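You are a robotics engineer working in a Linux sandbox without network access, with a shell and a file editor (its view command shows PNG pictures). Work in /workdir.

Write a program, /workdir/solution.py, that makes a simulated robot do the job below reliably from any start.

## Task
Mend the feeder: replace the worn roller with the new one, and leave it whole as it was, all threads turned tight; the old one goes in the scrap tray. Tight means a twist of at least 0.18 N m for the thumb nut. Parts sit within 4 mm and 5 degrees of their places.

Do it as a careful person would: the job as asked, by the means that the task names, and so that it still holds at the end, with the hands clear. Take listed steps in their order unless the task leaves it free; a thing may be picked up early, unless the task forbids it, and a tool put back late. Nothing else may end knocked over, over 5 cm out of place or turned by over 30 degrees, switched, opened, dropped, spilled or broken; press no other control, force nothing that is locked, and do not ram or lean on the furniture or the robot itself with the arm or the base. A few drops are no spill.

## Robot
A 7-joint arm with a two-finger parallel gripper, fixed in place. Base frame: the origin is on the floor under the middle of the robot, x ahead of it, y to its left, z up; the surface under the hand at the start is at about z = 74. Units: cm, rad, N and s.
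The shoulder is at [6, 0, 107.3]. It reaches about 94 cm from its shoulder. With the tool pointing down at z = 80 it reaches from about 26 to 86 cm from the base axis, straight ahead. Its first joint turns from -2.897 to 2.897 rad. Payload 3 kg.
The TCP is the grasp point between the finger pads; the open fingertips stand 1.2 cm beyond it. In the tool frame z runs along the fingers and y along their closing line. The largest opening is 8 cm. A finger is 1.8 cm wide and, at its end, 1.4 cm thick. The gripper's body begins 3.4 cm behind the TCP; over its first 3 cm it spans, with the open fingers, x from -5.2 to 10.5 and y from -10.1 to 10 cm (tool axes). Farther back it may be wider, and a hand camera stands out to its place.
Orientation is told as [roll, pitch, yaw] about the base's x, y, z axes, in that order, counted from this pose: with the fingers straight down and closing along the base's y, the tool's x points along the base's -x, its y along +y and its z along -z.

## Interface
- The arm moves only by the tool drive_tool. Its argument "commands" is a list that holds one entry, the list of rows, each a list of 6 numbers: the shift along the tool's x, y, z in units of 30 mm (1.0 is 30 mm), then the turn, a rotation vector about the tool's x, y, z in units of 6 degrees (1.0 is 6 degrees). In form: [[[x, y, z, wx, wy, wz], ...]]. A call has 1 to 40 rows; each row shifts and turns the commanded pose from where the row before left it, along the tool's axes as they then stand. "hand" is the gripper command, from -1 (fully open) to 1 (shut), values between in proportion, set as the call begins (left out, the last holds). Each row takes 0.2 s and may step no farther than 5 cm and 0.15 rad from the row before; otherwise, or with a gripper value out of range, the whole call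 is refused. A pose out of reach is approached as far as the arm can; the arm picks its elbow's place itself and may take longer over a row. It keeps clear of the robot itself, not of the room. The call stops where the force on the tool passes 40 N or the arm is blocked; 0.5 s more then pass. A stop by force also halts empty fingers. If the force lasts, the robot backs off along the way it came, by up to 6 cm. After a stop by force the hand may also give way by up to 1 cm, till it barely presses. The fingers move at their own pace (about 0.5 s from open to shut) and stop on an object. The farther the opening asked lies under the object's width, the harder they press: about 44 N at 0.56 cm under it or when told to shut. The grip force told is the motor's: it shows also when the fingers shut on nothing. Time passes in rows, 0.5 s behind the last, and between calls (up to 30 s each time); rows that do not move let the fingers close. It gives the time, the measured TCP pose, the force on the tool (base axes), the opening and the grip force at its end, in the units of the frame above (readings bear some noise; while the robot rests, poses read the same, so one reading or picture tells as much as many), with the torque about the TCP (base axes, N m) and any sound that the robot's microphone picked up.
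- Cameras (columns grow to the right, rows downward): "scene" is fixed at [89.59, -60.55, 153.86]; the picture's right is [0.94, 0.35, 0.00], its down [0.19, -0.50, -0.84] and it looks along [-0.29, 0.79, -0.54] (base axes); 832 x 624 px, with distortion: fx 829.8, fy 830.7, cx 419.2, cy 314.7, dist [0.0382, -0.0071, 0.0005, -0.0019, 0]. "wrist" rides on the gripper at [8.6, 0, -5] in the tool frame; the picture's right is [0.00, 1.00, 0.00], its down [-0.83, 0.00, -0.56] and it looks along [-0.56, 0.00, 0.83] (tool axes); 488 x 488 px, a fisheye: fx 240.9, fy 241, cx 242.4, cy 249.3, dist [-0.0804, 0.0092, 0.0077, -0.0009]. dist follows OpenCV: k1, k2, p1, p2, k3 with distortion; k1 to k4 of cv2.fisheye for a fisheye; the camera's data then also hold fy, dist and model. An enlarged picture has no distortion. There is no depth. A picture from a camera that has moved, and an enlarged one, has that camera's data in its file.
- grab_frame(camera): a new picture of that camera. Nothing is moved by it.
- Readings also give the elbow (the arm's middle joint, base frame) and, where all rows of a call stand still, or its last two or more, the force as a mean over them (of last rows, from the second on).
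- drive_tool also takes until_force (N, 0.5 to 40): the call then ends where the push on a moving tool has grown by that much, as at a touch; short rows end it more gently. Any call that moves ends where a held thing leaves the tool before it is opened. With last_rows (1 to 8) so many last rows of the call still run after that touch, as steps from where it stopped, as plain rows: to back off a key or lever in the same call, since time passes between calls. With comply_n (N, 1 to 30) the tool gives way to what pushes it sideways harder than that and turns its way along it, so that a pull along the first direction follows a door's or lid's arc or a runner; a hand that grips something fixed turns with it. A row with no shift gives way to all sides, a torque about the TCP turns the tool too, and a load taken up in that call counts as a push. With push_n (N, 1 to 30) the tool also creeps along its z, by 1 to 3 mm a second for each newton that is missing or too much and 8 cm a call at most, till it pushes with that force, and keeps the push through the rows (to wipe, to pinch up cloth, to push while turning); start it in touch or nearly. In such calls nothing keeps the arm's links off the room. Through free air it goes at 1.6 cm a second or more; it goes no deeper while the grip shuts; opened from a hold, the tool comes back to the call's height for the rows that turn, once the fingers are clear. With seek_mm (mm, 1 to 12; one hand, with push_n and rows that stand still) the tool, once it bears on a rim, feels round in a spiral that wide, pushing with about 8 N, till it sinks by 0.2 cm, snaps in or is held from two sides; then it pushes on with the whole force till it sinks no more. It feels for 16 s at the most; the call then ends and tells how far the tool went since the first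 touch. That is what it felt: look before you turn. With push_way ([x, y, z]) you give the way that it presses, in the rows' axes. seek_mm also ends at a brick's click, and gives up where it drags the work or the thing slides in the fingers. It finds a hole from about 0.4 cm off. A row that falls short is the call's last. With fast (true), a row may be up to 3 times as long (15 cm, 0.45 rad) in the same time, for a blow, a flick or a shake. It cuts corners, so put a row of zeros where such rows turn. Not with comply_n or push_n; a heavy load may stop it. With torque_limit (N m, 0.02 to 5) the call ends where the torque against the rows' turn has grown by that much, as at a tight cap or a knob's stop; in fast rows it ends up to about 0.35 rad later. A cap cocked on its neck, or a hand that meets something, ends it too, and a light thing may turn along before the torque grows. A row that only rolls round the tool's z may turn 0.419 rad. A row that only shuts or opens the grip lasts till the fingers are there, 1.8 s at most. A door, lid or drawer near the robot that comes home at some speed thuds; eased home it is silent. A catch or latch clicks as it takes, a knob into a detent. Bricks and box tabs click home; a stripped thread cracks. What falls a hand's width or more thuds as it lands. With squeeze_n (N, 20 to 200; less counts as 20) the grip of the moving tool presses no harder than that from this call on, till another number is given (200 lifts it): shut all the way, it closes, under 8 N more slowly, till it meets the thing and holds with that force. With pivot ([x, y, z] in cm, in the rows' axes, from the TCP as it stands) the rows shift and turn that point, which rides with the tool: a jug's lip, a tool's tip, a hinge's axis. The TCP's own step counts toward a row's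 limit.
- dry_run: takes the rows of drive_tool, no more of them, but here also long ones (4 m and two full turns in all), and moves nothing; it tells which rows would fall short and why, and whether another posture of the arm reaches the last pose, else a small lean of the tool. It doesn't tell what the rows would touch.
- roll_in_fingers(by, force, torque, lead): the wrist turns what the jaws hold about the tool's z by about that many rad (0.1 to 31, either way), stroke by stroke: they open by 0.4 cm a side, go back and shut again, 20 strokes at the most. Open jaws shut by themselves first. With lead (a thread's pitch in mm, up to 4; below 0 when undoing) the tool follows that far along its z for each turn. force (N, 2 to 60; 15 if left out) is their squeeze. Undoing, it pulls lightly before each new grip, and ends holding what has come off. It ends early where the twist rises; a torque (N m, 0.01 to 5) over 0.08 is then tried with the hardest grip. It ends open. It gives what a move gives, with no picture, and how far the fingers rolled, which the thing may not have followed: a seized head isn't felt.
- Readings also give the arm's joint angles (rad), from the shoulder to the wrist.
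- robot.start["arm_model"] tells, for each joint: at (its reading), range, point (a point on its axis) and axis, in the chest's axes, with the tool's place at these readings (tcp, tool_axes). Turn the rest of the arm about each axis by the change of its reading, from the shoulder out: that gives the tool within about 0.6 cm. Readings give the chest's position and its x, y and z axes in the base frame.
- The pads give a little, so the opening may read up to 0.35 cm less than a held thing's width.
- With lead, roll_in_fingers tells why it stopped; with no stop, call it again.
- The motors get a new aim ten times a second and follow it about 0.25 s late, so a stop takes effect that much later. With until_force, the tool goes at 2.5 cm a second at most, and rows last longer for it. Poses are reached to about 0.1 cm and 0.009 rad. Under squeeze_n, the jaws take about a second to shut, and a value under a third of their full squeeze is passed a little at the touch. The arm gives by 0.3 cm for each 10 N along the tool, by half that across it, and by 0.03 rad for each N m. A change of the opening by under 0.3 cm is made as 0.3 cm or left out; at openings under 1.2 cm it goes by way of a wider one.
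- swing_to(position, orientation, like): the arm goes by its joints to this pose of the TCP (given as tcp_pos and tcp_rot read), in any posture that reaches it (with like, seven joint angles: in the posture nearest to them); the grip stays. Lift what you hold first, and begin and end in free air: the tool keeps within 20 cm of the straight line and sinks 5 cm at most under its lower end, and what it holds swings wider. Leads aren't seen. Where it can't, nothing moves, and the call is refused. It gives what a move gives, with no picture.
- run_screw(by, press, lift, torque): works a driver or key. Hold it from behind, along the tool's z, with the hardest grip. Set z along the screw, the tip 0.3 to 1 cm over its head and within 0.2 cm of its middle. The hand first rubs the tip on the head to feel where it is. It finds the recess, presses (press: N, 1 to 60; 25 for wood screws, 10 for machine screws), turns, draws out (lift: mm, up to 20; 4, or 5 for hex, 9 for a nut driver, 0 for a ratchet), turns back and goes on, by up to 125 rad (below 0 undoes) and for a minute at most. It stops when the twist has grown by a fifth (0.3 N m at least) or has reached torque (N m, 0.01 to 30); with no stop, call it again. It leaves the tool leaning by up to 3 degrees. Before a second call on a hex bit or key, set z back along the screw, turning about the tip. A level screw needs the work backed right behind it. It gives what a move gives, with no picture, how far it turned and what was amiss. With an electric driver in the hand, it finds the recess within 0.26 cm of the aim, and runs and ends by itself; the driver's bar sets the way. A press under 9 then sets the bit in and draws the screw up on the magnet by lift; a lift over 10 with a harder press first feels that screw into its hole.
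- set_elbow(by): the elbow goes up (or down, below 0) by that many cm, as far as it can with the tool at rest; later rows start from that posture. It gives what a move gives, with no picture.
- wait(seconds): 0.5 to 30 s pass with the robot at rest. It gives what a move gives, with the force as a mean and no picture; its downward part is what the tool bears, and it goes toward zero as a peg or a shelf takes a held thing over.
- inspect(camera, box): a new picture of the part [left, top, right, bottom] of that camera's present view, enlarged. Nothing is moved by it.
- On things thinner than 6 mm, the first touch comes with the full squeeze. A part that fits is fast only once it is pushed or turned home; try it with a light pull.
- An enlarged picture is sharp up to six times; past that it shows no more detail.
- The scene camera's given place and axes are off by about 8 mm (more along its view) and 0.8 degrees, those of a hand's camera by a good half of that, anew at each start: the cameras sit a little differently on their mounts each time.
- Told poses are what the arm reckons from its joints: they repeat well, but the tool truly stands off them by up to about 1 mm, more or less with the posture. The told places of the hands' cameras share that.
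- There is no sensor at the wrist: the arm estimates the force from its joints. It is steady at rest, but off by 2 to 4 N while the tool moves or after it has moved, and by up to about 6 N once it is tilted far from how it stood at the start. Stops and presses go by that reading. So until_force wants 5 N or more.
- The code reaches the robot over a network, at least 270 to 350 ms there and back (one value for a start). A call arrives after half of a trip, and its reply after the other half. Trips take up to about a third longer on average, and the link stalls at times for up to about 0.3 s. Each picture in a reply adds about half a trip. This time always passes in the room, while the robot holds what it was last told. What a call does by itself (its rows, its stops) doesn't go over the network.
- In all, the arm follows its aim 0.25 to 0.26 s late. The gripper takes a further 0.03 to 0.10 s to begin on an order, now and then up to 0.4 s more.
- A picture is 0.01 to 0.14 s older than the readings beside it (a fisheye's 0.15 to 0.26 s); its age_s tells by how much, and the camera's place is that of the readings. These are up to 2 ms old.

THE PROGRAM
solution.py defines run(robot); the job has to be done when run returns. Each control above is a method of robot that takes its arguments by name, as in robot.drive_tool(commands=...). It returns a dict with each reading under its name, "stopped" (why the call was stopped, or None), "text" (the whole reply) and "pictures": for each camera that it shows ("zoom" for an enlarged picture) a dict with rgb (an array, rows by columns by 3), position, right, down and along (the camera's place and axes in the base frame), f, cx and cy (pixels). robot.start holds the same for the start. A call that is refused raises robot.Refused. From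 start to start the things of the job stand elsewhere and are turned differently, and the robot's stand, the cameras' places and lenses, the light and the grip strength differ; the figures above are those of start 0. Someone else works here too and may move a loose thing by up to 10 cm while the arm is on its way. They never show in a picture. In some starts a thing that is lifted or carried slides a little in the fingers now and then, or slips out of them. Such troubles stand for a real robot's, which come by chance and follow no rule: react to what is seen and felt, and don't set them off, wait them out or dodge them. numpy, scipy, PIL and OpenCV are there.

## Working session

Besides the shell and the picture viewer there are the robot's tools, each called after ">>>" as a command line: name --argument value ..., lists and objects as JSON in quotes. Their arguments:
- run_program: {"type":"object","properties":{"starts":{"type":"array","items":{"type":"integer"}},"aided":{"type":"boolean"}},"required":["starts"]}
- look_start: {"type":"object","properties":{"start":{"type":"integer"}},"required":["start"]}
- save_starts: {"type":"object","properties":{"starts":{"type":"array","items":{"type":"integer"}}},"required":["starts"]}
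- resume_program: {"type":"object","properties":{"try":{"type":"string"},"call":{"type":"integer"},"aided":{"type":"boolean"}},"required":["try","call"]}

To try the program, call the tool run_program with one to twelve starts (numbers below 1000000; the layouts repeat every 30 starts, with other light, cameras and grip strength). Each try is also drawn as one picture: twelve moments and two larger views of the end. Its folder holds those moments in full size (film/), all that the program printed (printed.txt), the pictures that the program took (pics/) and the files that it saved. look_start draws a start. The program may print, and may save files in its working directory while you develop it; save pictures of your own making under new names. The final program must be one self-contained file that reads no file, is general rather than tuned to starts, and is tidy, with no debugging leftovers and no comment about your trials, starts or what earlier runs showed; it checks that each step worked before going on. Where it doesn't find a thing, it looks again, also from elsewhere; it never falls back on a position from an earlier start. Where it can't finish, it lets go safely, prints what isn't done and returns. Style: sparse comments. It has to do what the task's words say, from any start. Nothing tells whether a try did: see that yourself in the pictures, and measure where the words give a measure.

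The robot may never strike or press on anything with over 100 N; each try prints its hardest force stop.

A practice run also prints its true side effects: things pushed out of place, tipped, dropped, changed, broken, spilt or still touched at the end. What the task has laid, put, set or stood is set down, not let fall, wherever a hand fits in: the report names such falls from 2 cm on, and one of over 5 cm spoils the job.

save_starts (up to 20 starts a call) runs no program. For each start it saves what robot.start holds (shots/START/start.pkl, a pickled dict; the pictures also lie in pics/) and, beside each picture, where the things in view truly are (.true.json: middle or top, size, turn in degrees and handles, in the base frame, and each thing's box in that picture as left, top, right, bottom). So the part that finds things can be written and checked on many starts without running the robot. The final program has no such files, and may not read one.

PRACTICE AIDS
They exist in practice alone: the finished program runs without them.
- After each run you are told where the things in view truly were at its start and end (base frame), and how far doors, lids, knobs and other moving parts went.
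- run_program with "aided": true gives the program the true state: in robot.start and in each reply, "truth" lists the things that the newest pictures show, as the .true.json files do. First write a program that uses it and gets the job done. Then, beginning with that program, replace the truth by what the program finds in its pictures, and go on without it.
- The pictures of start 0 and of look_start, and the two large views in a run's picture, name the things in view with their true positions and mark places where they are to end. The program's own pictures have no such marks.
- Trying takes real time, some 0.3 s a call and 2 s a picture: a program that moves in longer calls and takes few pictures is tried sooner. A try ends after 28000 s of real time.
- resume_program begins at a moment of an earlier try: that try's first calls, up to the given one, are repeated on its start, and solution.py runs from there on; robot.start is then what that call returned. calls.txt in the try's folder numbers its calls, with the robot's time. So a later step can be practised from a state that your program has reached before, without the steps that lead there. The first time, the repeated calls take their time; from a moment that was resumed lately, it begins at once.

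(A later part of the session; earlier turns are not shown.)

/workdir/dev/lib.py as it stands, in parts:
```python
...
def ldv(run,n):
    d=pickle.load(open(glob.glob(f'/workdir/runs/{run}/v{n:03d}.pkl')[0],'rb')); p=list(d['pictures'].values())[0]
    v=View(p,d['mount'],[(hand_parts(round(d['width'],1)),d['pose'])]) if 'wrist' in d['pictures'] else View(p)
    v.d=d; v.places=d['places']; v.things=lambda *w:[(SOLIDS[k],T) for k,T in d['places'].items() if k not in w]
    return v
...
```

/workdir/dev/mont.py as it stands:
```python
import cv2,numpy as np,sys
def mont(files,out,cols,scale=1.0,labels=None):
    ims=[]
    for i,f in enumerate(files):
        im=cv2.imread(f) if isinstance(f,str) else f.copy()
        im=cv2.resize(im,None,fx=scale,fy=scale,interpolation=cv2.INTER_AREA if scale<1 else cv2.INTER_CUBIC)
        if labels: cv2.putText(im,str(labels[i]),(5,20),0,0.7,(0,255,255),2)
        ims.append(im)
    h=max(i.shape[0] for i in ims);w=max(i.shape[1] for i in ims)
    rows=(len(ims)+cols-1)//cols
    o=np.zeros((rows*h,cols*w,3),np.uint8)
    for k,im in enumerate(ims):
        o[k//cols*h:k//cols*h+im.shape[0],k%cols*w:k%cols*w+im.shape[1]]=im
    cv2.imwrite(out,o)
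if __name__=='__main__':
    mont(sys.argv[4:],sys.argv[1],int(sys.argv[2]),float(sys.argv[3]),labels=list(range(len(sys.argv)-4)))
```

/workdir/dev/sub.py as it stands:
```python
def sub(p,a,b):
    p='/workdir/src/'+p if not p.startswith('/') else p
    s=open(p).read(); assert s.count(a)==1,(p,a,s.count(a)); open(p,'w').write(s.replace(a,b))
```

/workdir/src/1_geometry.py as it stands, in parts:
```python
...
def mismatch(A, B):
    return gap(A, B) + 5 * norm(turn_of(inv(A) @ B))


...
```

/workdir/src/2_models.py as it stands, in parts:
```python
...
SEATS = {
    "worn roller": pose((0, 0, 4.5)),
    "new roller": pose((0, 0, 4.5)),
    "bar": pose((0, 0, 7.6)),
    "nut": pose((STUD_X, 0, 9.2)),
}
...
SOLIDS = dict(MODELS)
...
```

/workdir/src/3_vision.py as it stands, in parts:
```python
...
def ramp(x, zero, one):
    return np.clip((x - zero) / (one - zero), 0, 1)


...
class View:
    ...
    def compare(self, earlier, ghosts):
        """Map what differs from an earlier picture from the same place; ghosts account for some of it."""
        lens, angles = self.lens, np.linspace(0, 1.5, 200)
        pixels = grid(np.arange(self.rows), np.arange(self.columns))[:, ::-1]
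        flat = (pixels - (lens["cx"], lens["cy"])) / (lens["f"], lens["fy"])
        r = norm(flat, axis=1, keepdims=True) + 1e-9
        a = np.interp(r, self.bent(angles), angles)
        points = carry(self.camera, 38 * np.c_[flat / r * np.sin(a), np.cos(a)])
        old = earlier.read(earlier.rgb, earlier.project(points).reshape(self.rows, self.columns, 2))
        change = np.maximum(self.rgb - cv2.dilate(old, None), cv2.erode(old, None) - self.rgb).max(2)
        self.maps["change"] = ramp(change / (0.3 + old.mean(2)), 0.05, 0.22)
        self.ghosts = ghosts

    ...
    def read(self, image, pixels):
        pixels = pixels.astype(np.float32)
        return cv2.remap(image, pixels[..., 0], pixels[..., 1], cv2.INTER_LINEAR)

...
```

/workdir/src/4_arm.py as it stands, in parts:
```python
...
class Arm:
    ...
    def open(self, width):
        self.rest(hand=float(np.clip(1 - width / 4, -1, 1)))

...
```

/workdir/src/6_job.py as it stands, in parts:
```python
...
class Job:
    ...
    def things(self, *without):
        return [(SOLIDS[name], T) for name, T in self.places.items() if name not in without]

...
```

```bash
cd /workdir && cat src/6_job.py
```

```text
# ---------------------------------------------------------------- the job

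PITCH = 0.125
THREAD = 0.78
TIGHT = 0.25
NUT_OPENING = 4.8

# Where the hand looks from, in the feeder's frame: x, y, height and yaw in degrees.
OVERVIEW = (-4, -5, 37, 90)
OVER_NUT = (STUD_X, 0, 13, 135)
CLOSE_VIEWS = [(0, 1, 20, 90), (-8, 0, 19, 35), (0, 0, 17, 180), (STUD_X, 0, 14, 225), (STUD_X, 0, 14, 45), OVER_NUT]
LOOKOUTS = [OVERVIEW, (-18, -5, 28, 40), (0, -20, 26, 90), (16, -5, 28, 150), (0, -8, 26, 225)]

# For each seat: how far the part sinks once it is lined up, and the shifts and turns to try if it lands on an edge.
RING = [(0.18 * k * np.cos(a), 0.18 * k * np.sin(a), 0) for k in (1, 2) for a in rad(np.arange(0, 360, 60 / k))]
SEATING = {
    "new roller": (4.4, [(0, 0, 0), (0.25, 0, 0), (-0.25, 0, 0), (0, 0.3, 0), (0, -0.3, 0)]),
    "bar": (2.6, [(0, 0, 0), (0, 0, 0.02), (0, 0, -0.02), *RING[:6]]),
    "nut": (0.5, [(0, 0, 0), *RING]),
}


class Job:
    def __init__(self, robot):
        self.robot = robot
        self.arm = Arm(robot)
        self.mount = np.eye(4)
        self.places = {}
        self.lost = {}
        self.earlier = {}
        self.shunned = []
        self.overview = None
        self.held = None
        self.grasp = None

    # ---- what is known

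    def things(self, *without):
        return [(SOLIDS[name], T) for name, T in self.places.items() if name not in without]

    def seat(self, name):
        return self.places["feeder"] @ SEATS[name]

    def lose(self, name):
        self.lost[name] = self.places.pop(name)

    def in_seat(self, name):
        """Whether a part sits in its place; the nut may stand at any height on the stud."""
        if name == self.held or name not in SEATS or name not in self.places:
            return False
        off = inv(self.seat(name)) @ self.places[name]
        aligned = {"nut": off[2, 2], "bar": min(abs(off[0, 0]), off[2, 2])}.get(name, off[0, 0]) > 0.99
        return aligned and norm(off[:2, 3]) < 0.6 and -0.35 < off[2, 3] < 0.35 + THREAD * (name == "nut")

    def on_feeder(self, name):
        points = carry(self.places[name], thing_skin(name))
        return clearance(points, [(SOLIDS["feeder"], self.places["feeder"])]) < 0.4 or points[:, 2].min() > BENCH + 5

    def in_tray(self, name):
        points = carry(inv(self.places["tray"]) @ self.places[name], thing_skin(name))
        return name != self.held and (np.abs(points) < (8.6, 5.6, 5.2)).all()

    # ---- seeing

    def look(self):
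        picture = self.robot.grab_frame(camera="wrist")["pictures"]["wrist"]
        return View(picture, self.mount, [(hand_parts(round(self.arm.width, 1)), self.arm.pose)])

    def lookout(self, x, y, height, yaw, feeder=None):
        feeder = self.places["feeder"] if feeder is None else feeder
        return self.arm.within_reach(upright(carry(feeder, (x, y, height)), heading(feeder) + rad(yaw)))

    def look_from(self, lookout):
        self.travel(self.lookout(*lookout))
        return self.look()

    def look_around(self, point):
        views = []
        for turn in np.array([2.1, 0.7, -0.7, -2.1]) * np.copysign(1, self.arm.wrist):
            for height in (11, 14, 18, 24):
                tool = upright(point + UP * height, bearing(point) + WRIST_MIDDLE + turn) @ pose((3, 0, 0))
                tool = self.arm.within_reach(tool)
                if self.room(tool) > 2:
                    with suppress(Trouble):
                        self.travel(tool)
                    views.append(self.look())
                    break
        return views

    def sight_feeder(self):
        """Rough poses of the feeder from the scene camera or, failing that, from the hand's."""
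        for turn in (None, None, 0, 45, 90, -45):
            if turn is None:
                view = View(self.robot.grab_frame(camera="scene")["pictures"]["scene"])
            else:
                self.arm.move(upright(carry(pose(turn=UP * rad(turn)), (50, 0, BENCH + 40)), rad(turn)))
                view = self.look()
            yield from candidates(view, "feeder", WHOLE_FEEDER, count=5)[:2]

    def survey(self):
        """Find the feeder, calibrate the hand's camera on it, and find what lies around."""
        self.places, self.lost = {}, {}
        for rough in self.sight_feeder():
            self.arm.move(self.lookout(*OVERVIEW, rough))
            self.overview = self.look()
            found = candidates(self.overview, "feeder", WHOLE_FEEDER, count=3)
            if found:
                break
        else:
            raise Trouble("the feeder was not found")
        views = [self.overview]
        self.mount[:] = np.eye(4)
        self.calibrate(views, found[0], (8, 5, 3))
        self.find_board(views)
        for lookout in CLOSE_VIEWS:
            views.append(self.look_from(lookout))
            self.calibrate(views, self.places["feeder"], (12, 8, 5, 3))
        if self.calibrate(views, self.places["feeder"], (5, 3, 2, 2)) < 0.5:
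            raise Trouble("the feeder could not be measured")
        self.find_board(views[:3])
        self.lost = dict.fromkeys(("tray", "cradle", "new roller"))

    def calibrate(self, views, guess, reaches):
        self.places["feeder"], share = fit(views, WHOLE_FEEDER, guess, LYING, reaches, calibrate=True)
        for name in ("nut", "bar", "worn roller"):
            self.places[name] = self.seat(name)
        return share

    def find_board(self, views):
        score, guess = board_guess(views[:1], self.places["feeder"])
        if score > 0.25:
            self.places["board"] = fit(views, MODELS["board"], guess, LYING, others=self.things("board"))[0]

    def check(self, name, view, least=0.4):
        """Refine a thing's pose, or count it as lost if at least that much of it should show and it doesn't."""
        known, things = self.places[name], self.things(name)
        if shown(view, name, known, things) >= least:
            T = confirm(view, name, known, things)
            if T is None:
                self.lose(name)
            elif not self.in_seat(name) or gap(T, known) > 0.6:
                self.places[name] = T

    def search(self, name, tour):
        """The pose of a lost thing, or None. A dark part is told by what has changed since it was last seen."""
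        if name in STANDING:
            return next((T for T in (spot(view, name, self.things()) for view in tour) if T is not None), None)
        cue, known = LOOKS[name].colour, []
        if name in self.earlier:
            old_tour, old = self.earlier[name]
            known = [old[name], self.lost[name], raised(self.seat(name), THREAD * (name == "nut"))]
        if known and cue == "dark":
            cue = "change"
            moved = [key for key in old if key not in self.places or mismatch(old[key], self.places[key]) > 0.7]
            ghosts = [(SOLIDS[key], places[key]) for places in (old, self.places) for key in moved if key in places]
            for view, old_view in zip(tour, old_tour):
                view.compare(old_view, ghosts)
        things = self.things()
        for point in suspects(tour, name, cue, self.places["feeder"], things) + [T[:3, 3] for T in known[:2]]:
            close = self.look_around(point)
            guesses = attitudes(tour if cue == "change" else close, name, cue, point, things)
            if cue == "change":
                guesses = [fit(tour, MODELS[name], T, FREE, (10, 6, 3), things)[0] for T in guesses]
            T = locate(close, name, guesses + [T for T in known if norm(T[:3, 3] - point) < 5], things)
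            if T is not None:
                return T @ pose(turn=UP * np.pi) if name == "bar" and T[:3, 0] @ known[0][:3, 0] < 0 else T
        return None

    def take_stock(self):
        """Look over the bench from all sides and find what has moved."""
        self.arm.open(8.0)
        tour = [self.look_from(lookout) for lookout in LOOKOUTS]
        self.overview = tour[0]
        for name in list(self.places):
            if name not in ("feeder", "board") and not self.in_seat(name):
                self.check(name, self.overview, 0.7)
        for name in [name for name in LOOKS if name in self.lost]:
            T = self.search(name, tour)
            if T is not None:
                self.places[name] = T
                del self.lost[name]
        self.earlier.update(dict.fromkeys(self.places, (tour, dict(self.places))))

    def need(self, *names):
        for name in names:
            if name not in self.places:
                raise Trouble(f"the {name} was not found")

    def find(self, name):
        """Make sure of a thing that should lie before the hand."""
        if name in self.places:
            self.check(name, self.look())
        if name in self.lost:
            self.take_stock()
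        self.need(name)

    # ---- moving

    def room(self, tool):
        skin = hand_skin(round(self.arm.width, 1))
        if self.held:
            skin = np.vstack([skin, carry(inv(self.grasp.tool), thing_skin(self.held))])
        return room_for(carry(tool, skin), self.things(self.held), 2.5)

    def passable(self, route):
        stops = [self.arm.pose, *route]
        for a, b in zip(stops, stops[1:]):
            step = unit(b[:3, 3] - a[:3, 3])
            straight = gap(a, b) < 1 or max(abs(step[2]), abs(step @ a[:3, 2])) > 0.98
            needed = 1.0
            if straight and norm(turn_of(inv(a) @ b)) < 0.1:
                needed = min(needed, self.room(a) - 0.3, self.room(b) - 0.3)
            path = way(a, b, 1.5, self.arm.wrist if a is stops[0] else None)
            if any(self.arm.stretch(tool) > WRIST_REACH + 0.3 or self.room(tool) < needed for tool in path):
                return False
        return True

    def route(self, tool):
        """The stops of the shortest free way, or None."""
        line = way(self.arm.pose, tool, 2.0, self.arm.wrist)
        start, middle = self.arm.pose, line[len(line) // 2]
        routes = [[tool]]
        for height, stops in product((5, 8, 10, 12, 14, 17, 22, 30), ((start, tool), (start, middle), (middle, tool))):
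            stops = [raised(T, max(BENCH + height - T[2, 3], 0)) for T in stops]
            routes.append([T for T in stops if gap(T, start) > 0.3 and gap(T, tool) > 0.3] + [tool])
        routes.sort(key=lambda route: sum(gap(a, b) + 1 for a, b in zip([start, *route], route)))
        return next((route for route in routes if self.passable(route)), None)

    def travel(self, tool, tolerance=0.5):
        route = self.route(tool)
        if route is None:
            self.ease(raised(self.arm.pose, 5), 12)
            route = self.route(tool)
        if route is None:
            raise Trouble("there is no free way for the hand")
        for stop in route[:-1]:
            self.move(stop)
        self.move(tool, tolerance)

    def move(self, tool, tolerance=0.5):
        try:
            self.arm.move(tool, 2.5 if self.held else 4.0, tolerance)
        finally:
            self.check_grip()

    def ease(self, tool, force=8.0, step=0.4):
        reached = self.arm.ease(tool, force, step)
        self.check_grip()
        return reached

    # ---- holding

    def check_grip(self):
        name = self.held
        if name:
            self.places[name] = self.arm.pose @ inv(self.grasp.tool)
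            if abs(self.arm.width - self.grasp.size) > 0.45:
                self.lose(name)
                self.let_go(self.grasp.size + RELEASE)
                raise Trouble(f"the {name} slipped out of the fingers")

    def feel(self):
        """Measure how the held thing sits in the fingers now."""
        name, tool, view = self.held, self.arm.pose, self.look()

        def settle(x, z, pitch):
            guess = tool @ pose((x, 0, z), (0, pitch, 0)) @ inv(self.grasp.tool)
            return fit([view], MODELS[name], guess, IN_HAND, (12, 8, 5, 3, 2, 2), self.things(name), tool)

        T, share = settle(0, 0, 0)
        if share < 0.55:
            slides = grid((0, -0.7, 0.7), (0, -0.4, 0.4, 0.9), rad([0, -12, 12]))
            T, share = max((settle(*slide) for slide in slides), key=lambda result: result[1])
        if share > 0.35:
            self.grasp = self.grasp._replace(tool=inv(T) @ tool)
            self.places[name] = T

    def plan(self, name, goals=()):
        detours = [(cost + 8, T) for cost, T in self.free_places(name)]
        return best_grasp(self.arm, name, self.places[name], [*goals, *detours], self.things(name))

    def pick(self, name, goals=()):
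        """Take a thing with a grasp that also suits one of the goals, or else a free place on the bench."""
        for looks in range(5):
            plan = self.plan(name, goals)
            if plan is None:
                self.lose(name)
                raise Trouble(f"the hand cannot get at the {name}")
            grasp, tool = plan
            hover = backed(tool, 5)
            if looks and gap(hover, self.arm.pose) < 1.5 and norm(turn_of(inv(hover) @ self.arm.pose)) < 0.3:
                break
            self.arm.open(grasp.opening)
            self.travel(hover)
            if self.in_seat(name):
                break
            self.find(name)
        self.arm.open(grasp.opening)
        self.travel(hover, 0.12)
        self.ease(tool)
        if gap(self.arm.pose, tool) < 0.35:
            self.arm.shut()
        if abs(self.arm.width - grasp.size) > 0.3:
            self.arm.blocked.append(tool)
            self.let_go(grasp.opening)
            self.lose(name)
            raise Trouble(f"the {name} was missed")
        self.lift(name, grasp)

    def lift(self, name, grasp):
        self.held, self.grasp = name, grasp
        here = self.arm.pose
        ways_out = [out(here, height) for out in (raised, backed) for height in np.arange(1.0, 8.0, 0.5)]
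        clear = next((T for T in ways_out if self.room(T) > 1.2 and self.passable([T])), raised(here, 6))
        if not self.ease(clear, 18, 0.5):
            self.arm.blocked.append(here)
            self.ease(here)
            self.let_go(grasp.opening)
            self.lose(name)
            raise Trouble(f"the {name} is caught")
        self.feel()

    def let_go(self, opening):
        self.arm.open(opening)
        self.held = None
        self.ease(backed(self.arm.pose, 5), 12, 0.5)

    def bring(self, goals, height):
        """Carry the held thing to above the best of the goals; returns that goal, or None if the grasp suits none."""
        goals = stations(self.held, goals)
        for looks in range(4):
            _, tool, goal = best_release(self.arm, goals, self.grasp, self.things(self.held))
            if tool is None:
                return None
            if looks and gap(raised(tool, height), self.arm.pose) < 1.5:
                break
            self.travel(raised(tool, height))
            self.feel()
        return goal

    def set_down(self, goal):
        name = self.held
        self.travel(raised(goal @ self.grasp.tool, 1.5), 0.2)
        self.ease(raised(goal @ self.grasp.tool, -0.6), 7, 0.3)
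        if self.places[name][2, 3] > goal[2, 3] + 0.6:
            self.shunned.append(goal[:3, 3])
            self.ease(raised(self.arm.pose, 4), 15)
            raise Trouble(f"something is in the way of the {name}")
        self.let_go(self.grasp.size + RELEASE)
        self.places[name] = goal
        if "roller" not in name and tilt(goal) > 0.05:
            self.lose(name)
        self.find(name)

    def free_places(self, name):
        """Costed poses for a part on bare stretches of the bench in front of the feeder."""
        feeder, skin, view = self.places["feeder"], thing_skin(name), self.overview
        spaces = []
        for x, y, yaw in grid(span(24, 3), np.arange(-25.0, -8.0, 2.0), [0] if name == "nut" else rad([0, 60, -60])):
            T = feeder @ pose((x, y, -skin[:, 2].min()), UP * yaw)
            points = carry(T, skin[::5])
            room = min([clearance(points, self.things(name), 6.0), *[norm(T[:3, 3] - p) - 5 for p in self.shunned]])
            bare = np.nan_to_num(view.shows("bench", points * (1, 1, 0) + UP * BENCH)).mean()
            if room > 2.0:
                cost = gap(T, self.seat(name)) / 15 + 3 * ramp(room, 6, 2) + 4 * ramp(bare, 0.9, 0.5) + abs(yaw)
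                spaces.append((cost, yaw, T))
        spaces.sort(key=first)
        places = []
        for lean, extra in RESTS[name].items():
            rest = pose(turn=(rad(lean), 0, 0))
            rest = raised(rest, skin[:, 2].min() - carry(rest, skin)[:, 2].min())
            turns = ([0] if lean == 0 else range(0, 360, 30)) if name == "nut" else (0, 180)
            chosen = [space for yaw in {s[1] for s in spaces} for space in [s for s in spaces if s[1] == yaw][:6]]
            places += [(cost + extra + 4 * height, raised(spun(T @ rest, rad(turn)), height))
                       for cost, _, T in chosen for turn in turns for height in (0, 0.5, 1)]
        return places

    def park(self):
        goal = self.bring(self.free_places(self.held), 3)
        if goal is None:
            raise Trouble(f"there is no room for the {self.held}")
        self.set_down(goal)

    def fetch(self, name, goals, height):
        """Get a part to above one of its goals, with fresh grasps by way of the bench where needed."""
        for _ in range(5):
            if self.held != name:
                self.pick(name, goals)
            goal = self.bring(goals, height)
            if goal is not None:
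                return goal
            self.park()
        raise Trouble(f"no grasp on the {name} suits its place")

    # ---- the nut

    def nut_grasp(self, height):
        """The tool on the stud's axis, as it is turned now, to hold the nut that far above its seat."""
        return upright(raised(self.seat("nut"), height + 0.5)[:3, 3], heading(self.arm.pose @ DOWN))

    def nut_height(self):
        view, seat = self.look(), self.seat("nut")
        self.places["nut"] = max((fit([view], MODELS["nut"], raised(seat, height), ON_STUD, others=self.things("nut"))
                                  for height in np.arange(0, 1, 0.25)), key=lambda result: result[1])[0]
        self.check("nut", view, 0.0)
        if "nut" in self.lost or not self.in_seat("nut"):
            self.let_go(NUT_OPENING)
            raise Trouble("the nut is not on the stud")
        return float(np.clip(self.places["nut"][2, 3] - seat[2, 3], 0, THREAD))

    def reach_nut(self):
        self.arm.open(NUT_OPENING)
        self.travel(self.lookout(*OVER_NUT), 0.12)
        if not self.ease(self.nut_grasp(self.nut_height())):
            self.let_go(NUT_OPENING)
            raise Trouble("the fingers do not get round the nut")

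    def unscrew(self):
        self.reach_nut()
        for _ in range(10):
            height = self.nut_height()
            self.move(self.nut_grasp(height), 0.15)
            if height > THREAD - 0.15:
                self.arm.shut()
                if self.arm.ease(raised(self.arm.pose, 0.8), 10, 0.2):
                    return self.lift("nut", GRASPS["nut"][0])
                self.arm.open(NUT_OPENING)
                self.move(self.nut_grasp(height), 0.15)
            self.arm.roll(-np.clip((THREAD - height) / PITCH, 0.5, 2))
            if self.arm.width < NUT_OPENING - 1:
                return self.lift("nut", GRASPS["nut"][0])
        self.let_go(NUT_OPENING)
        raise Trouble("the nut does not come off")

    def tighten(self):
        """Turn the nut on in small steps with the hardest grip; returns the twist that it has borne."""
        self.move(upright(self.nut_grasp(0)[:3, 3], heading(self.places["feeder"]) + rad(150)), 0.1)
        self.arm.rest()
        slack = self.arm.twist
        self.arm.shut()
        for _ in range(40):
            self.arm.go(self.arm.aim @ pose(turn=UP * 0.03))
            self.arm.rest()
            if self.arm.twist - slack > TIGHT + 0.05:
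                break
        strained = self.arm.twist
        self.arm.open(NUT_OPENING)
        return strained - self.arm.twist

    # ---- the steps

    def prepare(self):
        """Take stock, and clear the feeder of what has fallen on it."""
        if not self.held:
            self.take_stock()
            for name in ("bar", "nut"):
                if name in self.places and not self.in_seat(name) and self.on_feeder(name) and self.plan(name):
                    self.pick(name)
                    self.park()

    def take_off(self, name):
        self.need(name)
        if self.in_seat(name):
            self.unscrew() if name == "nut" else self.pick(name)
        if self.held:
            self.park()

    def scrap(self):
        name = "worn roller"
        self.need(name, "tray")
        if not self.in_tray(name):
            goals = [(norm((x, y)) / 2, self.places["tray"] @ pose((x, y, 2.4), UP * yaw) @ pose((-0.5, 0, 0)))
                     for x in (0, -1, 1) for y in (0, -1, 1) for yaw in (0, np.pi)]
            self.set_down(self.fetch(name, goals, 4))
        if not self.in_tray(name):
            raise Trouble("the worn roller is not in the tray")

    def refit(self, name, height=0.0):
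        """Lower a part onto its seat, or that far above it, and let it go."""
        self.need(name)
        if self.in_seat(name):
            return
        depth, misses = SEATING[name]
        seat = raised(self.seat(name), height)
        goals = [(0.0, seat), (4.0, spun(seat, np.pi))] if name == "bar" else [(0.0, seat)]
        goal = self.fetch(name, goals, depth + 1.3)
        for x, y, turn in misses:
            aim = shifted(spun(goal, turn), self.places["feeder"][:3, :3] @ (x, y, 0))
            self.move(raised(aim @ self.grasp.tool, depth + 0.4), 0.07)
            self.ease(raised(aim @ self.grasp.tool, -0.3), 10, 0.25)
            self.feel()
            if self.places[name][2, 3] < seat[2, 3] + 0.25:
                self.let_go(self.grasp.size + RELEASE)
                self.places[name] = goal
                self.find(name)
                if not self.in_seat(name):
                    raise Trouble(f"the {name} does not sit right")
                return
            self.ease(raised(self.arm.pose, seat[2, 3] + depth + 0.5 - self.places[name][2, 3]), 18)
        self.park()
        raise Trouble(f"the {name} does not go into its place")

    def screw_on(self):
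        self.refit("nut", THREAD - 0.05)
        self.reach_nut()
        for _ in range(10):
            height = self.nut_height()
            self.move(self.nut_grasp(height), 0.15)
            if height < 0.15 and self.tighten() > TIGHT:
                break
            self.arm.roll(np.clip(height / PITCH, 0.5, 2))
        else:
            self.let_go(NUT_OPENING)
            raise Trouble("the nut does not get tight")
        self.let_go(NUT_OPENING)
        if self.nut_height() > 0.2:
            raise Trouble("the nut is not down on the bar")

    def withdraw(self):
        """Set down what is still held and take the hand away."""
        try:
            if self.held:
                self.park()
        finally:
            if self.held:
                self.arm.ease(raised(self.arm.pose, BENCH - self.arm.pose[2, 3]))
                self.let_go(8.0)
            if "feeder" in self.places:
                self.travel(self.lookout(*OVERVIEW))


def run(robot):
    job = Job(robot)
    steps = [
        ("find the feeder", job.survey),
        ("take the thumb nut off", lambda: job.take_off("nut")),
        ("take the pressure bar off", lambda: job.take_off("bar")),
        ("lay the worn roller in the scrap tray", job.scrap),
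        ("fit the new roller", lambda: job.refit("new roller")),
        ("put the pressure bar back", lambda: job.refit("bar")),
        ("screw the thumb nut on tight", job.screw_on),
    ]
    setbacks = 0
    while steps and setbacks < 6:
        text, step = steps[0]
        try:
            if step != job.survey:
                job.prepare()
            step()
            steps, setbacks = steps[1:], 0
        except (Trouble, robot.Refused) as trouble:
            print(f"Trying to {text}: {trouble}.")
            setbacks += 1
    try:
        job.withdraw()
    except (Trouble, robot.Refused) as trouble:
        print(f"Withdrawing: {trouble}.")
    print("Not done: " + "; ".join(text for text, _ in steps) + "." if steps else "The feeder is mended.")
```

```bash
cd /workdir && cat dev/debug.py dev/t6.py dev/lib.py dev/sub.py dev/sum.sh dev/show.py; ls runs | tail -30; ls dev
```

```text
# ==== DEBUG (dev only)
import pickle as _pk, time as _tm, traceback as _tb, builtins as _bi
_LOG=open('log.txt','w'); _J={}; _N=[0]; _TR={}
_DROPS=__DROPS__
np.set_printoptions(suppress=True,linewidth=220,precision=2)
def _log(*a):
    _LOG.write(' '.join(str(x) for x in a)+'\n'); _LOG.flush()
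def _rel(T):
    if T is None: return 'None'
    F=_J['j'].places.get('feeder',np.eye(4)); E=inv(F)@T
    return f"{E[:3,3]} x{E[:3,0]} z{E[:3,2]}"
def _rt(T):
    F=_J['j'].places.get('feeder',np.eye(4)); p=posture(T)
    return f"{(inv(F)@T)[:3,3]} lean {np.degrees(norm(p[3:6])):.0f} w {p[6]:.2f}"
def _truth(n):
    t=_TR.get({'nut':'thumb nut','bar':'pressure bar','tray':'scrap tray','cradle':'roller cradle'}.get(n,n))
    if not t: return ''
    F=_J['j'].places['feeder']
    return f"TRUE {carry(inv(F),t['centre'])} yaw {t['yaw']-np.degrees(heading(F)):.0f} tilt {t.get('tilt')} z {t.get('foot_top_z')}"
class _Rob:
    def __init__(s,r):
        s.r=r; s.start=r.start; s.Refused=r.Refused; s.n=0; s.drops=dict(_DROPS)
        s.rng=np.random.default_rng(int(r.start['pictures']['wrist']['rgb'].astype(int).sum()))
    def __getattr__(s,name):
        f=getattr(s.r,name)
        def g(**k):
            j=_J['j']
            if name=='drive_tool' and j.held and 'hand' not in k and s.drops.get(j.held,0)>0:
                rows=k['commands'][0]; L=np.cumsum([3*norm(x[:3]) for x in rows]); at=s.rng.exponential(s.drops['mean'])
                if at<L[-1]:
                    i=int(np.searchsorted(L,at)); s.drops[j.held]-=1
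                    if i: g0=f(**{**k,'commands':[rows[:i]]}); s.n+=1
                    f(commands=[rows[i:i+2]],hand=float(max(1-(j.arm.width+1.0)/4,-1))); s.n+=1
                    _log('INJECT drop',j.held); k=dict(commands=[[[0.0]*6]*3],hand=1.0)
            s.n+=1; r=f(**k)
            for t in r.get('truth',[]):
                if 'centre' in t: _TR[t['name']]=t
            if name=='grab_frame':
                _N[0]=s.n
                _pk.dump(dict(pictures=r['pictures'],mount=j.mount.copy(),pose=j.arm.pose,width=j.arm.width,places=dict(j.places),held=j.held,grasp=None if j.grasp is None else tuple(j.grasp),truth=r.get('truth',[])),open(f'v{s.n:03d}.pkl','wb'))
                _log(f'  #{s.n} pic',k['camera'])
            else:
                T=pose(r["tcp_pos"], Rotation.from_euler("xyz", r["tcp_rot"]).as_rotvec()) @ DOWN
                o={a:round(b,2) for a,b in k.items() if a in('hand','until_force','by')}
                extra=[l for l in r['text'].splitlines() if l.startswith(('sound','stops so','fingers rolled','heard')) or 'short' in l or 'reach' in l]
                _log(f"  #{s.n} t{r['time_s']} {name[:5]} {len(k['commands'][0]) if 'commands' in k else ''} {o or ''} -> {_rt(T)} F{r['contact_force']} Mz {r['moment'][2]} w{r['gripper_width']} g{r['grasp_force']} {(r['stopped'] or '')[:60]} {extra or ''}")
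            return r
        return g
def _wrap(cls,name,show=None):
    f=getattr(cls,name)
    def g(self,*a,**k):
        _log(f'{name}',*[x for x in a if isinstance(x,str)]) if show is None else None
        r=f(self,*a,**k)
        if show: _log(f'{name}',show(self,r,*a))
        return r
    setattr(cls,name,g)
for _n in 'survey pick park bring set_down unscrew take_off scrap refit screw_on withdraw lift let_go take_stock lose'.split(): _wrap(Job,_n)
_fit=fit; _LAST={}
def fit(*a,**k):
    r=_fit(*a,**k); _LAST['fit']=r; _LAST.setdefault('all',[]).append(round(float(r[1]),2)); return r
def _shares():
    a=_LAST['all']; return f"{a[0]} best {max(a)} of {len(a)}"
_feel=Job.feel
def _f(s): _LAST['all']=[]; return _feel(s)
Job.feel=_f
_res=resemblance
def resemblance(view,name,T,things):
    r=_res(view,name,T,things); _LAST.setdefault('res',[]).append(round(float(r),2)); return r
_chk=Job.check
def _c(s,name,view,*a):
    _LAST['all']=[]; _LAST['res']=[]; K=s.places[name]; sh=shown(view,name,K,s.things(name)); _chk(s,name,view,*a)
    _log(f"check {name} shown {sh:.2f} share {(_LAST['all']+[-1])[0]:.2f} res {(_LAST['res']+[-1])[0]:.2f} {_rel(s.places.get(name,K))} rival {_LAST['all'][1:]}{_LAST['res'][1:]} {'LOST' if name in s.lost else ''} {_truth(name)}")
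Job.check=_c
_sus=suspects
def suspects(views,name,cue,F,*a):
    t=_tm.time(); r=_sus(views,name,cue,F,*a); _log('suspects',name,str(carry(inv(F),r) if r else r).replace('\n',''),f'{_tm.time()-t:.1f}s',_truth(name)); return r
_ev=evidence
def evidence(*a):
    r=_ev(*a); _LAST.setdefault('ev',[]).append(round(float(r),2)); return r
_loc=locate
def locate(views,name,*a):
    t=_tm.time(); _LAST['ev']=[]; r=_loc(views,name,*a); _log('locate',name,f'#{_N[0]}',_rel(r),'ev',max(_LAST['ev']),'of',len(_LAST['ev']),f'{_tm.time()-t:.1f}s',_truth(name)); return r
_wrap(Job,'calibrate',lambda s,r,*a:f"share {r:.2f} F {s.places['feeder'][:3,3]} {np.degrees(heading(s.places['feeder'])):.2f} mount {s.mount[:3,3]} {np.degrees(turn_of(s.mount))}")
_wrap(Job,'search',lambda s,r,n,*a:f"{n} {_rel(r)} {_truth(n)}")
_wrap(Job,'feel',lambda s,r,*a:f"{s.held} share {_shares()} tool-in-thing {s.grasp.tool[:3,3]} z{s.grasp.tool[:3,2]} at {_rel(s.places[s.held])}")
_wrap(Job,'tighten',lambda s,r,*a:f"{r:.2f}")
_wrap(Job,'nut_height',lambda s,r,*a:f"{r:.2f}")
_bg=best_grasp
def best_grasp(arm,name,*a):
    t=_tm.time(); r=_bg(arm,name,*a)
    _log('plan',name,None if r is None else f"cost {r[0].cost:.1f} at {r[0].tool[:3,3]} z {r[0].tool[:3,2]} open {r[0].opening:.1f} tool {_rt(r[1])}",f'{_tm.time()-t:.1f}s'); return r
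_init=Job.__init__
def _i(s,r): _J['j']=s; _init(s,r)
Job.__init__=_i
def print(*a): _bi.print(*a); _log('PRINT',*a)
_run=run
def run(robot):
    try: _run(_Rob(robot))
    except Exception: _log(_tb.format_exc()); raise
exec(open('/workdir/dev/lib.py').read())
for run,name,close,tour,old in (('027_start4','bar',(106,108,110,112),(82,86,88),(17,25,27)),('027_start2','bar',(124,126,128,130),(100,104,106),(68,72,74)),('027_start5','bar',(251,253,255,257),(227,231,233),(172,176,178)),('027_start22','worn roller',(),(166,170,172),(135,137,139))):
    vs=[ldv(run,n) for n in close]; ts=[ldv(run,n) for n in tour]; os_=[ldv(run,n) for n in old]; F=ts[0].places['feeder']; th=ts[-1].things(name)
    o=os_[-1].places; now=ts[-1].places
    if run=='027_start4': o=ldv(run,38).places; now=ldv(run,116).places; now.pop(name,0); th=[(SOLIDS[k],T) for k,T in now.items()]
    if run=='027_start5': o=ldv(run,218).places; o.update({k:T for k,T in ldv(run,178).places.items()}); o['new roller']=ldv(run,163).places['new roller']
    if name not in o: o[name]=F@SEATS[name]
    moved=[k for k in o if k not in now or mismatch(o[k],now[k])>0.7]
    gh=[(SOLIDS[k],p[k]) for p in (o,now) for k in moved if k in p]
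    for a,b in zip(ts,os_): a.compare(b,gh+b.cover)
    t=time.time(); S=suspects(ts,name,'change',F,th); print(run,moved,carry(inv(F),S).round(1).tolist(),round(time.time()-t,1))
    t=time.time(); G=attitudes(ts,name,'change',S[0],th); print([(inv(F)@g)[:3,[3,0]].T.round(2).tolist() for g in G[::len(G)//4]],round(time.time()-t,1))
    G=[fit(ts,MODELS[name],T,FREE,(10,6,3),th) for T in G]; print(np.sort(np.round([g[1] for g in G],2))[-5:],round(time.time()-t,1))
    T=locate(vs or ts,name,[g[0] for g in G],th); print((inv(F)@T)[:3].T.round(2).tolist(),fit(vs or ts,MODELS[name],T,FREE,others=th)[1],round(time.time()-t,1))
import glob,pickle,sys,os,re,time
for f in sorted(glob.glob('/workdir/src/*.py')): exec(compile(open(f).read(),f,'exec'))
sys.path.insert(0,'/workdir/dev')
from mont import mont
CAM=np.eye(4); CAM[:3]=np.c_[[0,1,0],[-0.8269,0,-0.5622],[-0.5622,0,0.8269],[8.55,0,-5.0]]
def ldview(f,mount=None,width=8.0):
    r=pickle.load(open(f,'rb')); p=list(r['pictures'].values())[0]
    v=View(p,mount); v.truth={t['name']:t for t in r.get('truth',[]) if 'centre' in t}
    if 'wrist' in r['pictures']: v.cover=[(hand_parts(width),v.told@inv(CAM))]
    return v
def true_feeder(t):
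    c=np.array(t['centre'][:2]); y=rad(t['yaw']); Rm=np.array([[np.cos(y),np.sin(y)],[-np.sin(y),np.cos(y)]])
    q=np.round(Rm@c*2)/2; c2=Rm.T@q
    assert norm(c2-c)<0.1,(c,c2)
    return on_bench(*c2,y)
def placed(parts,T):
    return [Part(carry(T,p.corners),p.colour,p.weight) for p in parts]
def draw(view,things,scale=3,crop=None,matches=False):
    im=cv2.resize(view.lens['rgb'][:,:,::-1],None,fx=scale,fy=scale,interpolation=cv2.INTER_CUBIC)
    for parts,T in things:
        eye=carry(inv(T),view.camera[:3,3])
        for p in parts:
            pts,_=p.outline(eye,2.0/view.lens['f'])
            if not len(pts): continue
            w=carry(T,pts); ok=~view.hidden(w,things,p)
            for x,y in view.project(w[ok]): cv2.circle(im,(int((x+.5)*scale*16-8),int((y+.5)*scale*16-8)),12,(255,0,255),-1,cv2.LINE_AA,4)
    if crop is not None: im=im[int(crop[1]*scale):int(crop[3]*scale),int(crop[0]*scale):int(crop[2]*scale)]
    return im
def whole(): return WHOLE_FEEDER
np.set_printoptions(suppress=True,linewidth=200)
def ldv(run,n):
    d=pickle.load(open(glob.glob(f'/workdir/runs/{run}/v{n:03d}.pkl')[0],'rb')); p=list(d['pictures'].values())[0]
    v=View(p,d['mount'],[(hand_parts(round(d['width'],1)),d['pose'])]) if 'wrist' in d['pictures'] else View(p)
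    v.d=d; v.places=d['places']; v.things=lambda *w:[(SOLIDS[k],T) for k,T in d['places'].items() if k not in w]
    return v
def show(items,cols=3,scale=1.3,over=True,out='/workdir/dev/m.png'):
    ims=[]
    for run,n in items:
        v=ldv(run,n); ims.append(draw(v,[(MODELS[k],T) for k,T in v.places.items()] if over else [],scale))
    mont(ims,out,cols,labels=[f'{r[-9:]} {n}' for r,n in items])
def sub(p,a,b):
    p='/workdir/src/'+p if not p.startswith('/') else p
    s=open(p).read(); assert s.count(a)==1,(p,a,s.count(a)); open(p,'w').write(s.replace(a,b))
#!/bin/sh
# brief log: dev/sum.sh 025_start16
grep -v -E "^  #|^calibrate|^let_go|^lift|^take_stock|^bring|^set_down|^nut_height" /workdir/runs/$1/log.txt | awk '!/^check/ || /LOST/' | cut -c1-${2:-190}
exec(open('/workdir/dev/lib.py').read())
a=sys.argv[1:]; over=True; scale=1.1; items=[]
for x in a:
    if x=='raw': over=False
    elif x.startswith('x'): scale=float(x[1:])
    elif '_' in x: run=x
    else: items.append((run,int(x)))
show(items,cols=max(1,min(len(items),int(1700/(488*scale)))),scale=scale,over=over)
023_start22
023_start23
023_start24
023_start25
023_start26
023_start27
023_start28
023_start29
023_start3
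024_start16
025_start16
025_start25
026_start10
026_start14
026_start21
026_start22
026_start23
026_start24
026_start26
026_start27
026_start28
026_start29
026_start3
026_start9
027_start1
027_start2
027_start22
027_start23
027_start4
027_start5
base.py
cam0.py
chk.py
col.py
debug.py
dims.py
e1.py
e10.py
e11.py
e12.py
e2.py
e3.py
e4.py
e5.py
e6.py
e7.py
e8.py
e9.py
lay.py
lib.py
m.png
m1.png
m15.pkl
m2.png
m3.png
mont.py
recheck.py
recheck2.py
show.py
src_v1
sub.py
sum.sh
t1.py
t10.py
t2.py
t3.py
t4.py
t5.py
t6.py
t7.py
t8.py
t9.py
```

```bash
cd /workdir && cat > dev/cases.py <<'EOF'
exec(open('/workdir/dev/lib.py').read())
CASES=(('027_start4','bar',(106,108,110,112),(82,86,88),(17,25,27)),('027_start2','bar',(124,126,128,130),(100,104,106),(68,72,74)),('027_start5','bar',(251,253,255,257),(227,231,233),(172,176,178)),('027_start22','worn roller',(),(166,170,172),(135,137,139)))
def case(i):
    run,name,close,tour,old=CASES[i]
    vs=[ldv(run,n) for n in close]; ts=[ldv(run,n) for n in tour]; os_=[ldv(run,n) for n in old]; F=ts[0].places['feeder']; th=ts[-1].things(name)
    o=os_[-1].places; now=ts[-1].places
    if run=='027_start4': o=ldv(run,38).places; now=ldv(run,116).places; now.pop(name,0); th=[(SOLIDS[k],T) for k,T in now.items()]
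    if run=='027_start5': o=ldv(run,218).places; o.update({k:T for k,T in ldv(run,178).places.items()}); o['new roller']=ldv(run,163).places['new roller']
    if name not in o: o[name]=F@SEATS[name]
    moved=[k for k in o if k not in now or mismatch(o[k],now[k])>0.7]
    gh=[(SOLIDS[k],p[k]) for p in (o,now) for k in moved if k in p]
    for a,b in zip(ts,os_): a.compare(b,gh+b.cover)
    return run,name,vs,ts,os_,F,th
EOF
cat > dev/t7.py <<'EOF'
exec(open('/workdir/dev/cases.py').read())
ims=[]
for i in (0,1):
    run,name,vs,ts,os_,F,th=case(i)
    ims+=[v.lens['rgb'][:,:,::-1] for v in ts]+[np.dstack([(v.maps['change']*255).astype(np.uint8)]*3) for v in ts]
mont(ims,'/workdir/dev/m.png',3)
EOF
python3 dev/t7.py
```

```text
(no output)
```

View /workdir/dev/m.png

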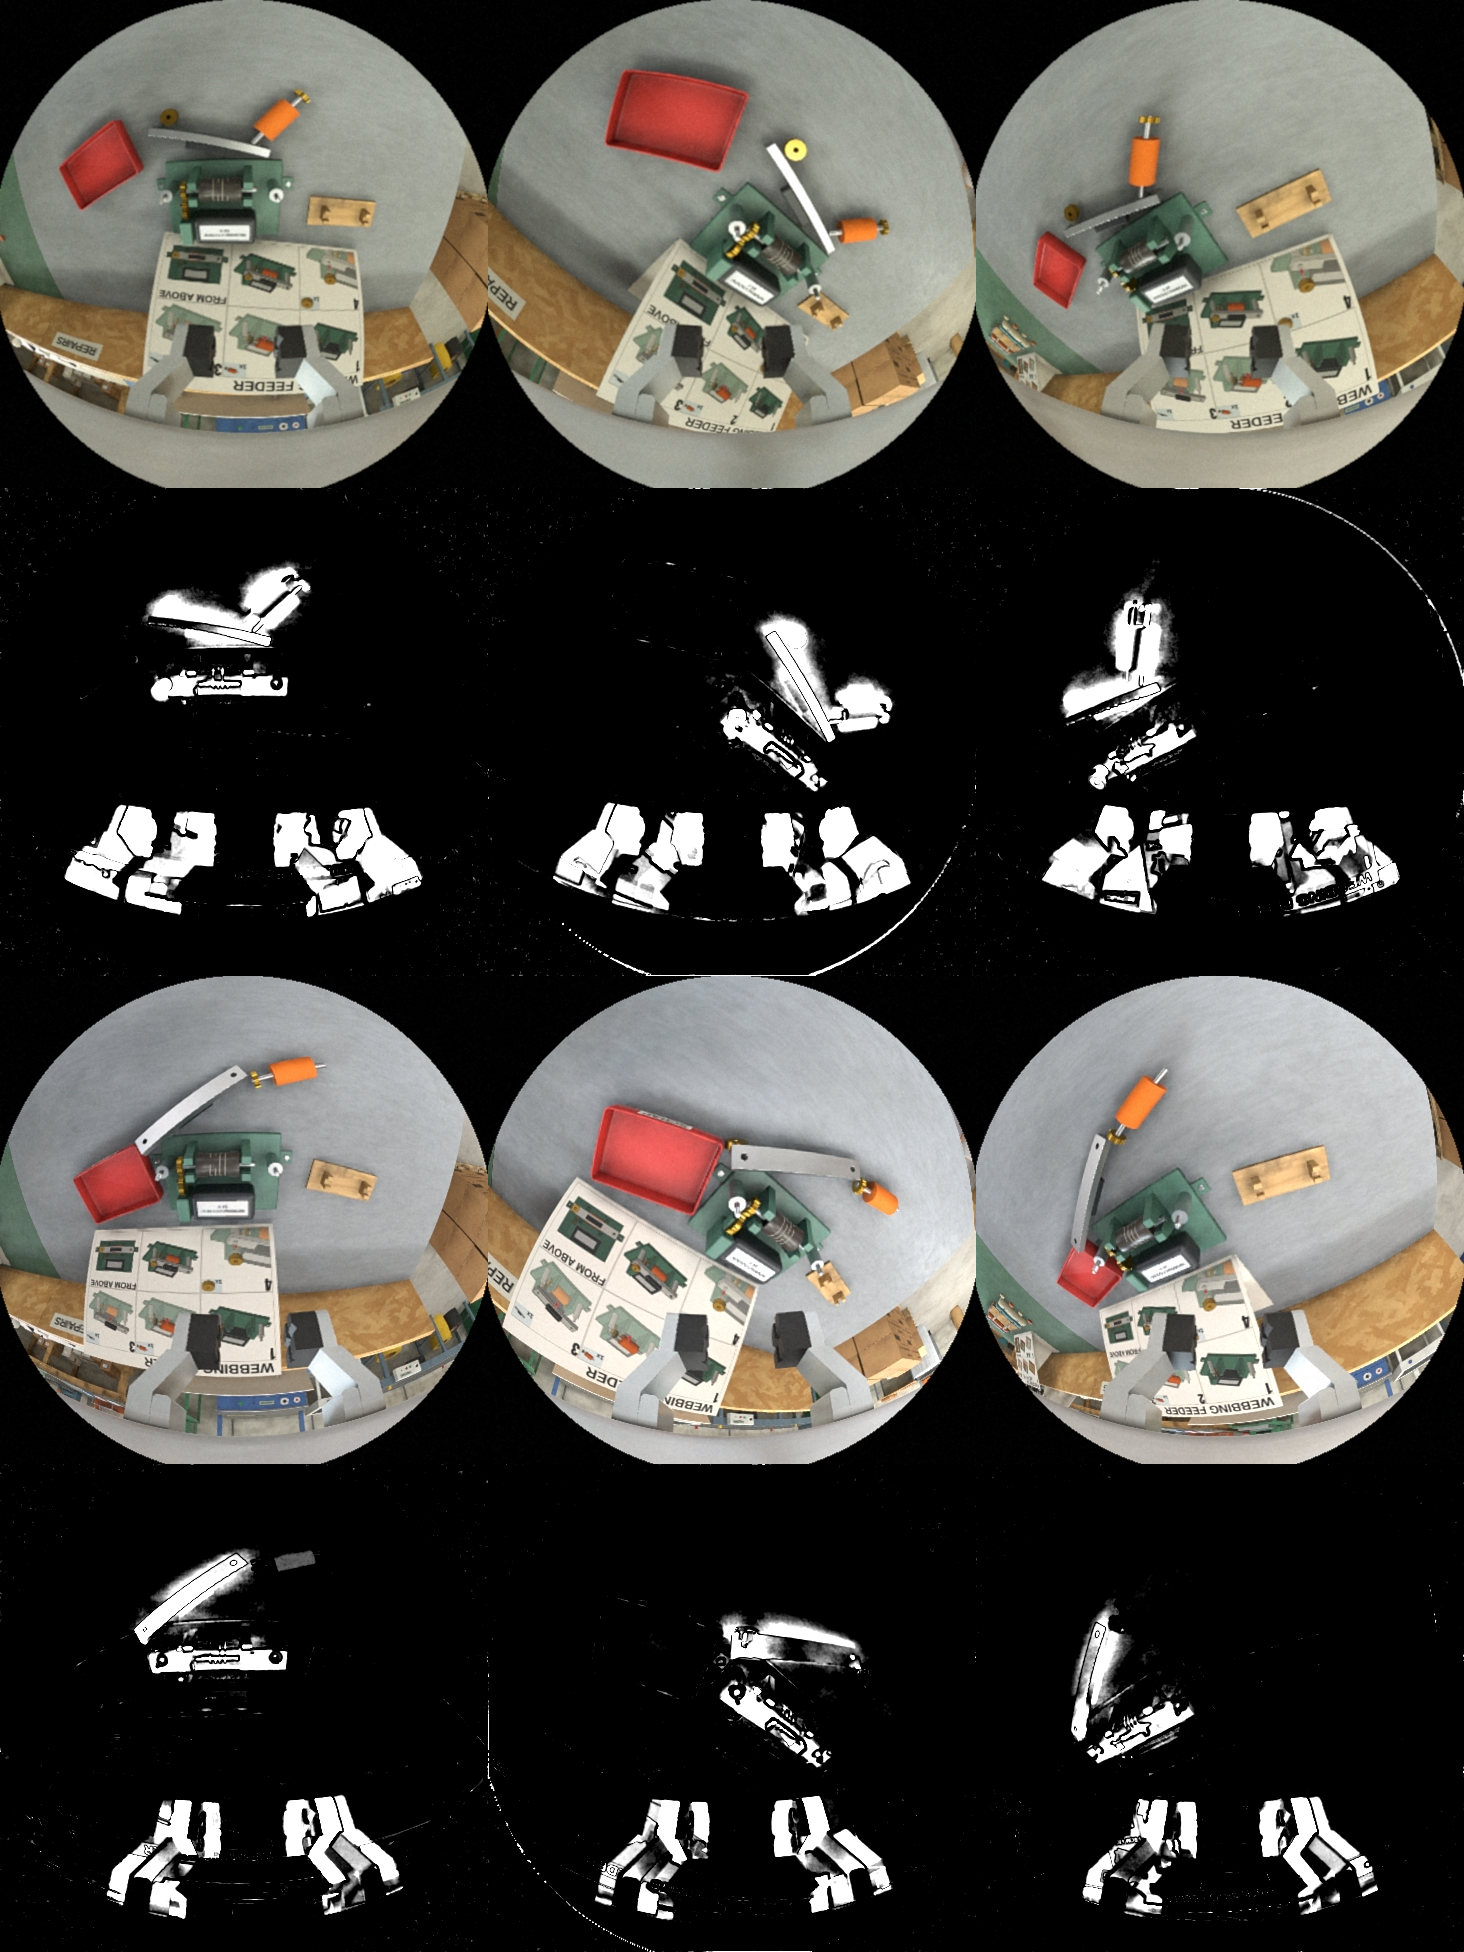

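```bash
cd /workdir && cat > /tmp/ed.py <<'EOF'
exec(open('/workdir/dev/sub.py').read())
sub('3_vision.py','''        self.maps["change"] = ramp(change / (0.3 + old.mean(2)), 0.05, 0.22)
''','''        change = ramp(change / (0.3 + old.mean(2)), 0.04, 0.15)
        edges = ramp((cv2.dilate(self.rgb, None) - cv2.erode(self.rgb, None)).max(2), 0.1, 0.2) * cv2.dilate(change, None)
        enclosed = cv2.morphologyEx(edges, cv2.MORPH_CLOSE, cv2.getStructuringElement(cv2.MORPH_ELLIPSE, (25, 25)))
        self.maps["change"] = cv2.morphologyEx(change, cv2.MORPH_CLOSE, np.ones((5, 5))) * enclosed
''')
EOF
python3 /tmp/ed.py; sed -i 's/for i in (0,1):/for i in (0,1,2,3):/; s/^    ims+=.*/    ims+=[np.maximum(v.lens["rgb"][:,:,::-1]\/\/2,(v.maps["change"][...,None]*[255,0,255]).astype(np.uint8))[:330] for v in ts]/' dev/t7.py; python3 dev/t7.py
```

```text
(no output)
```

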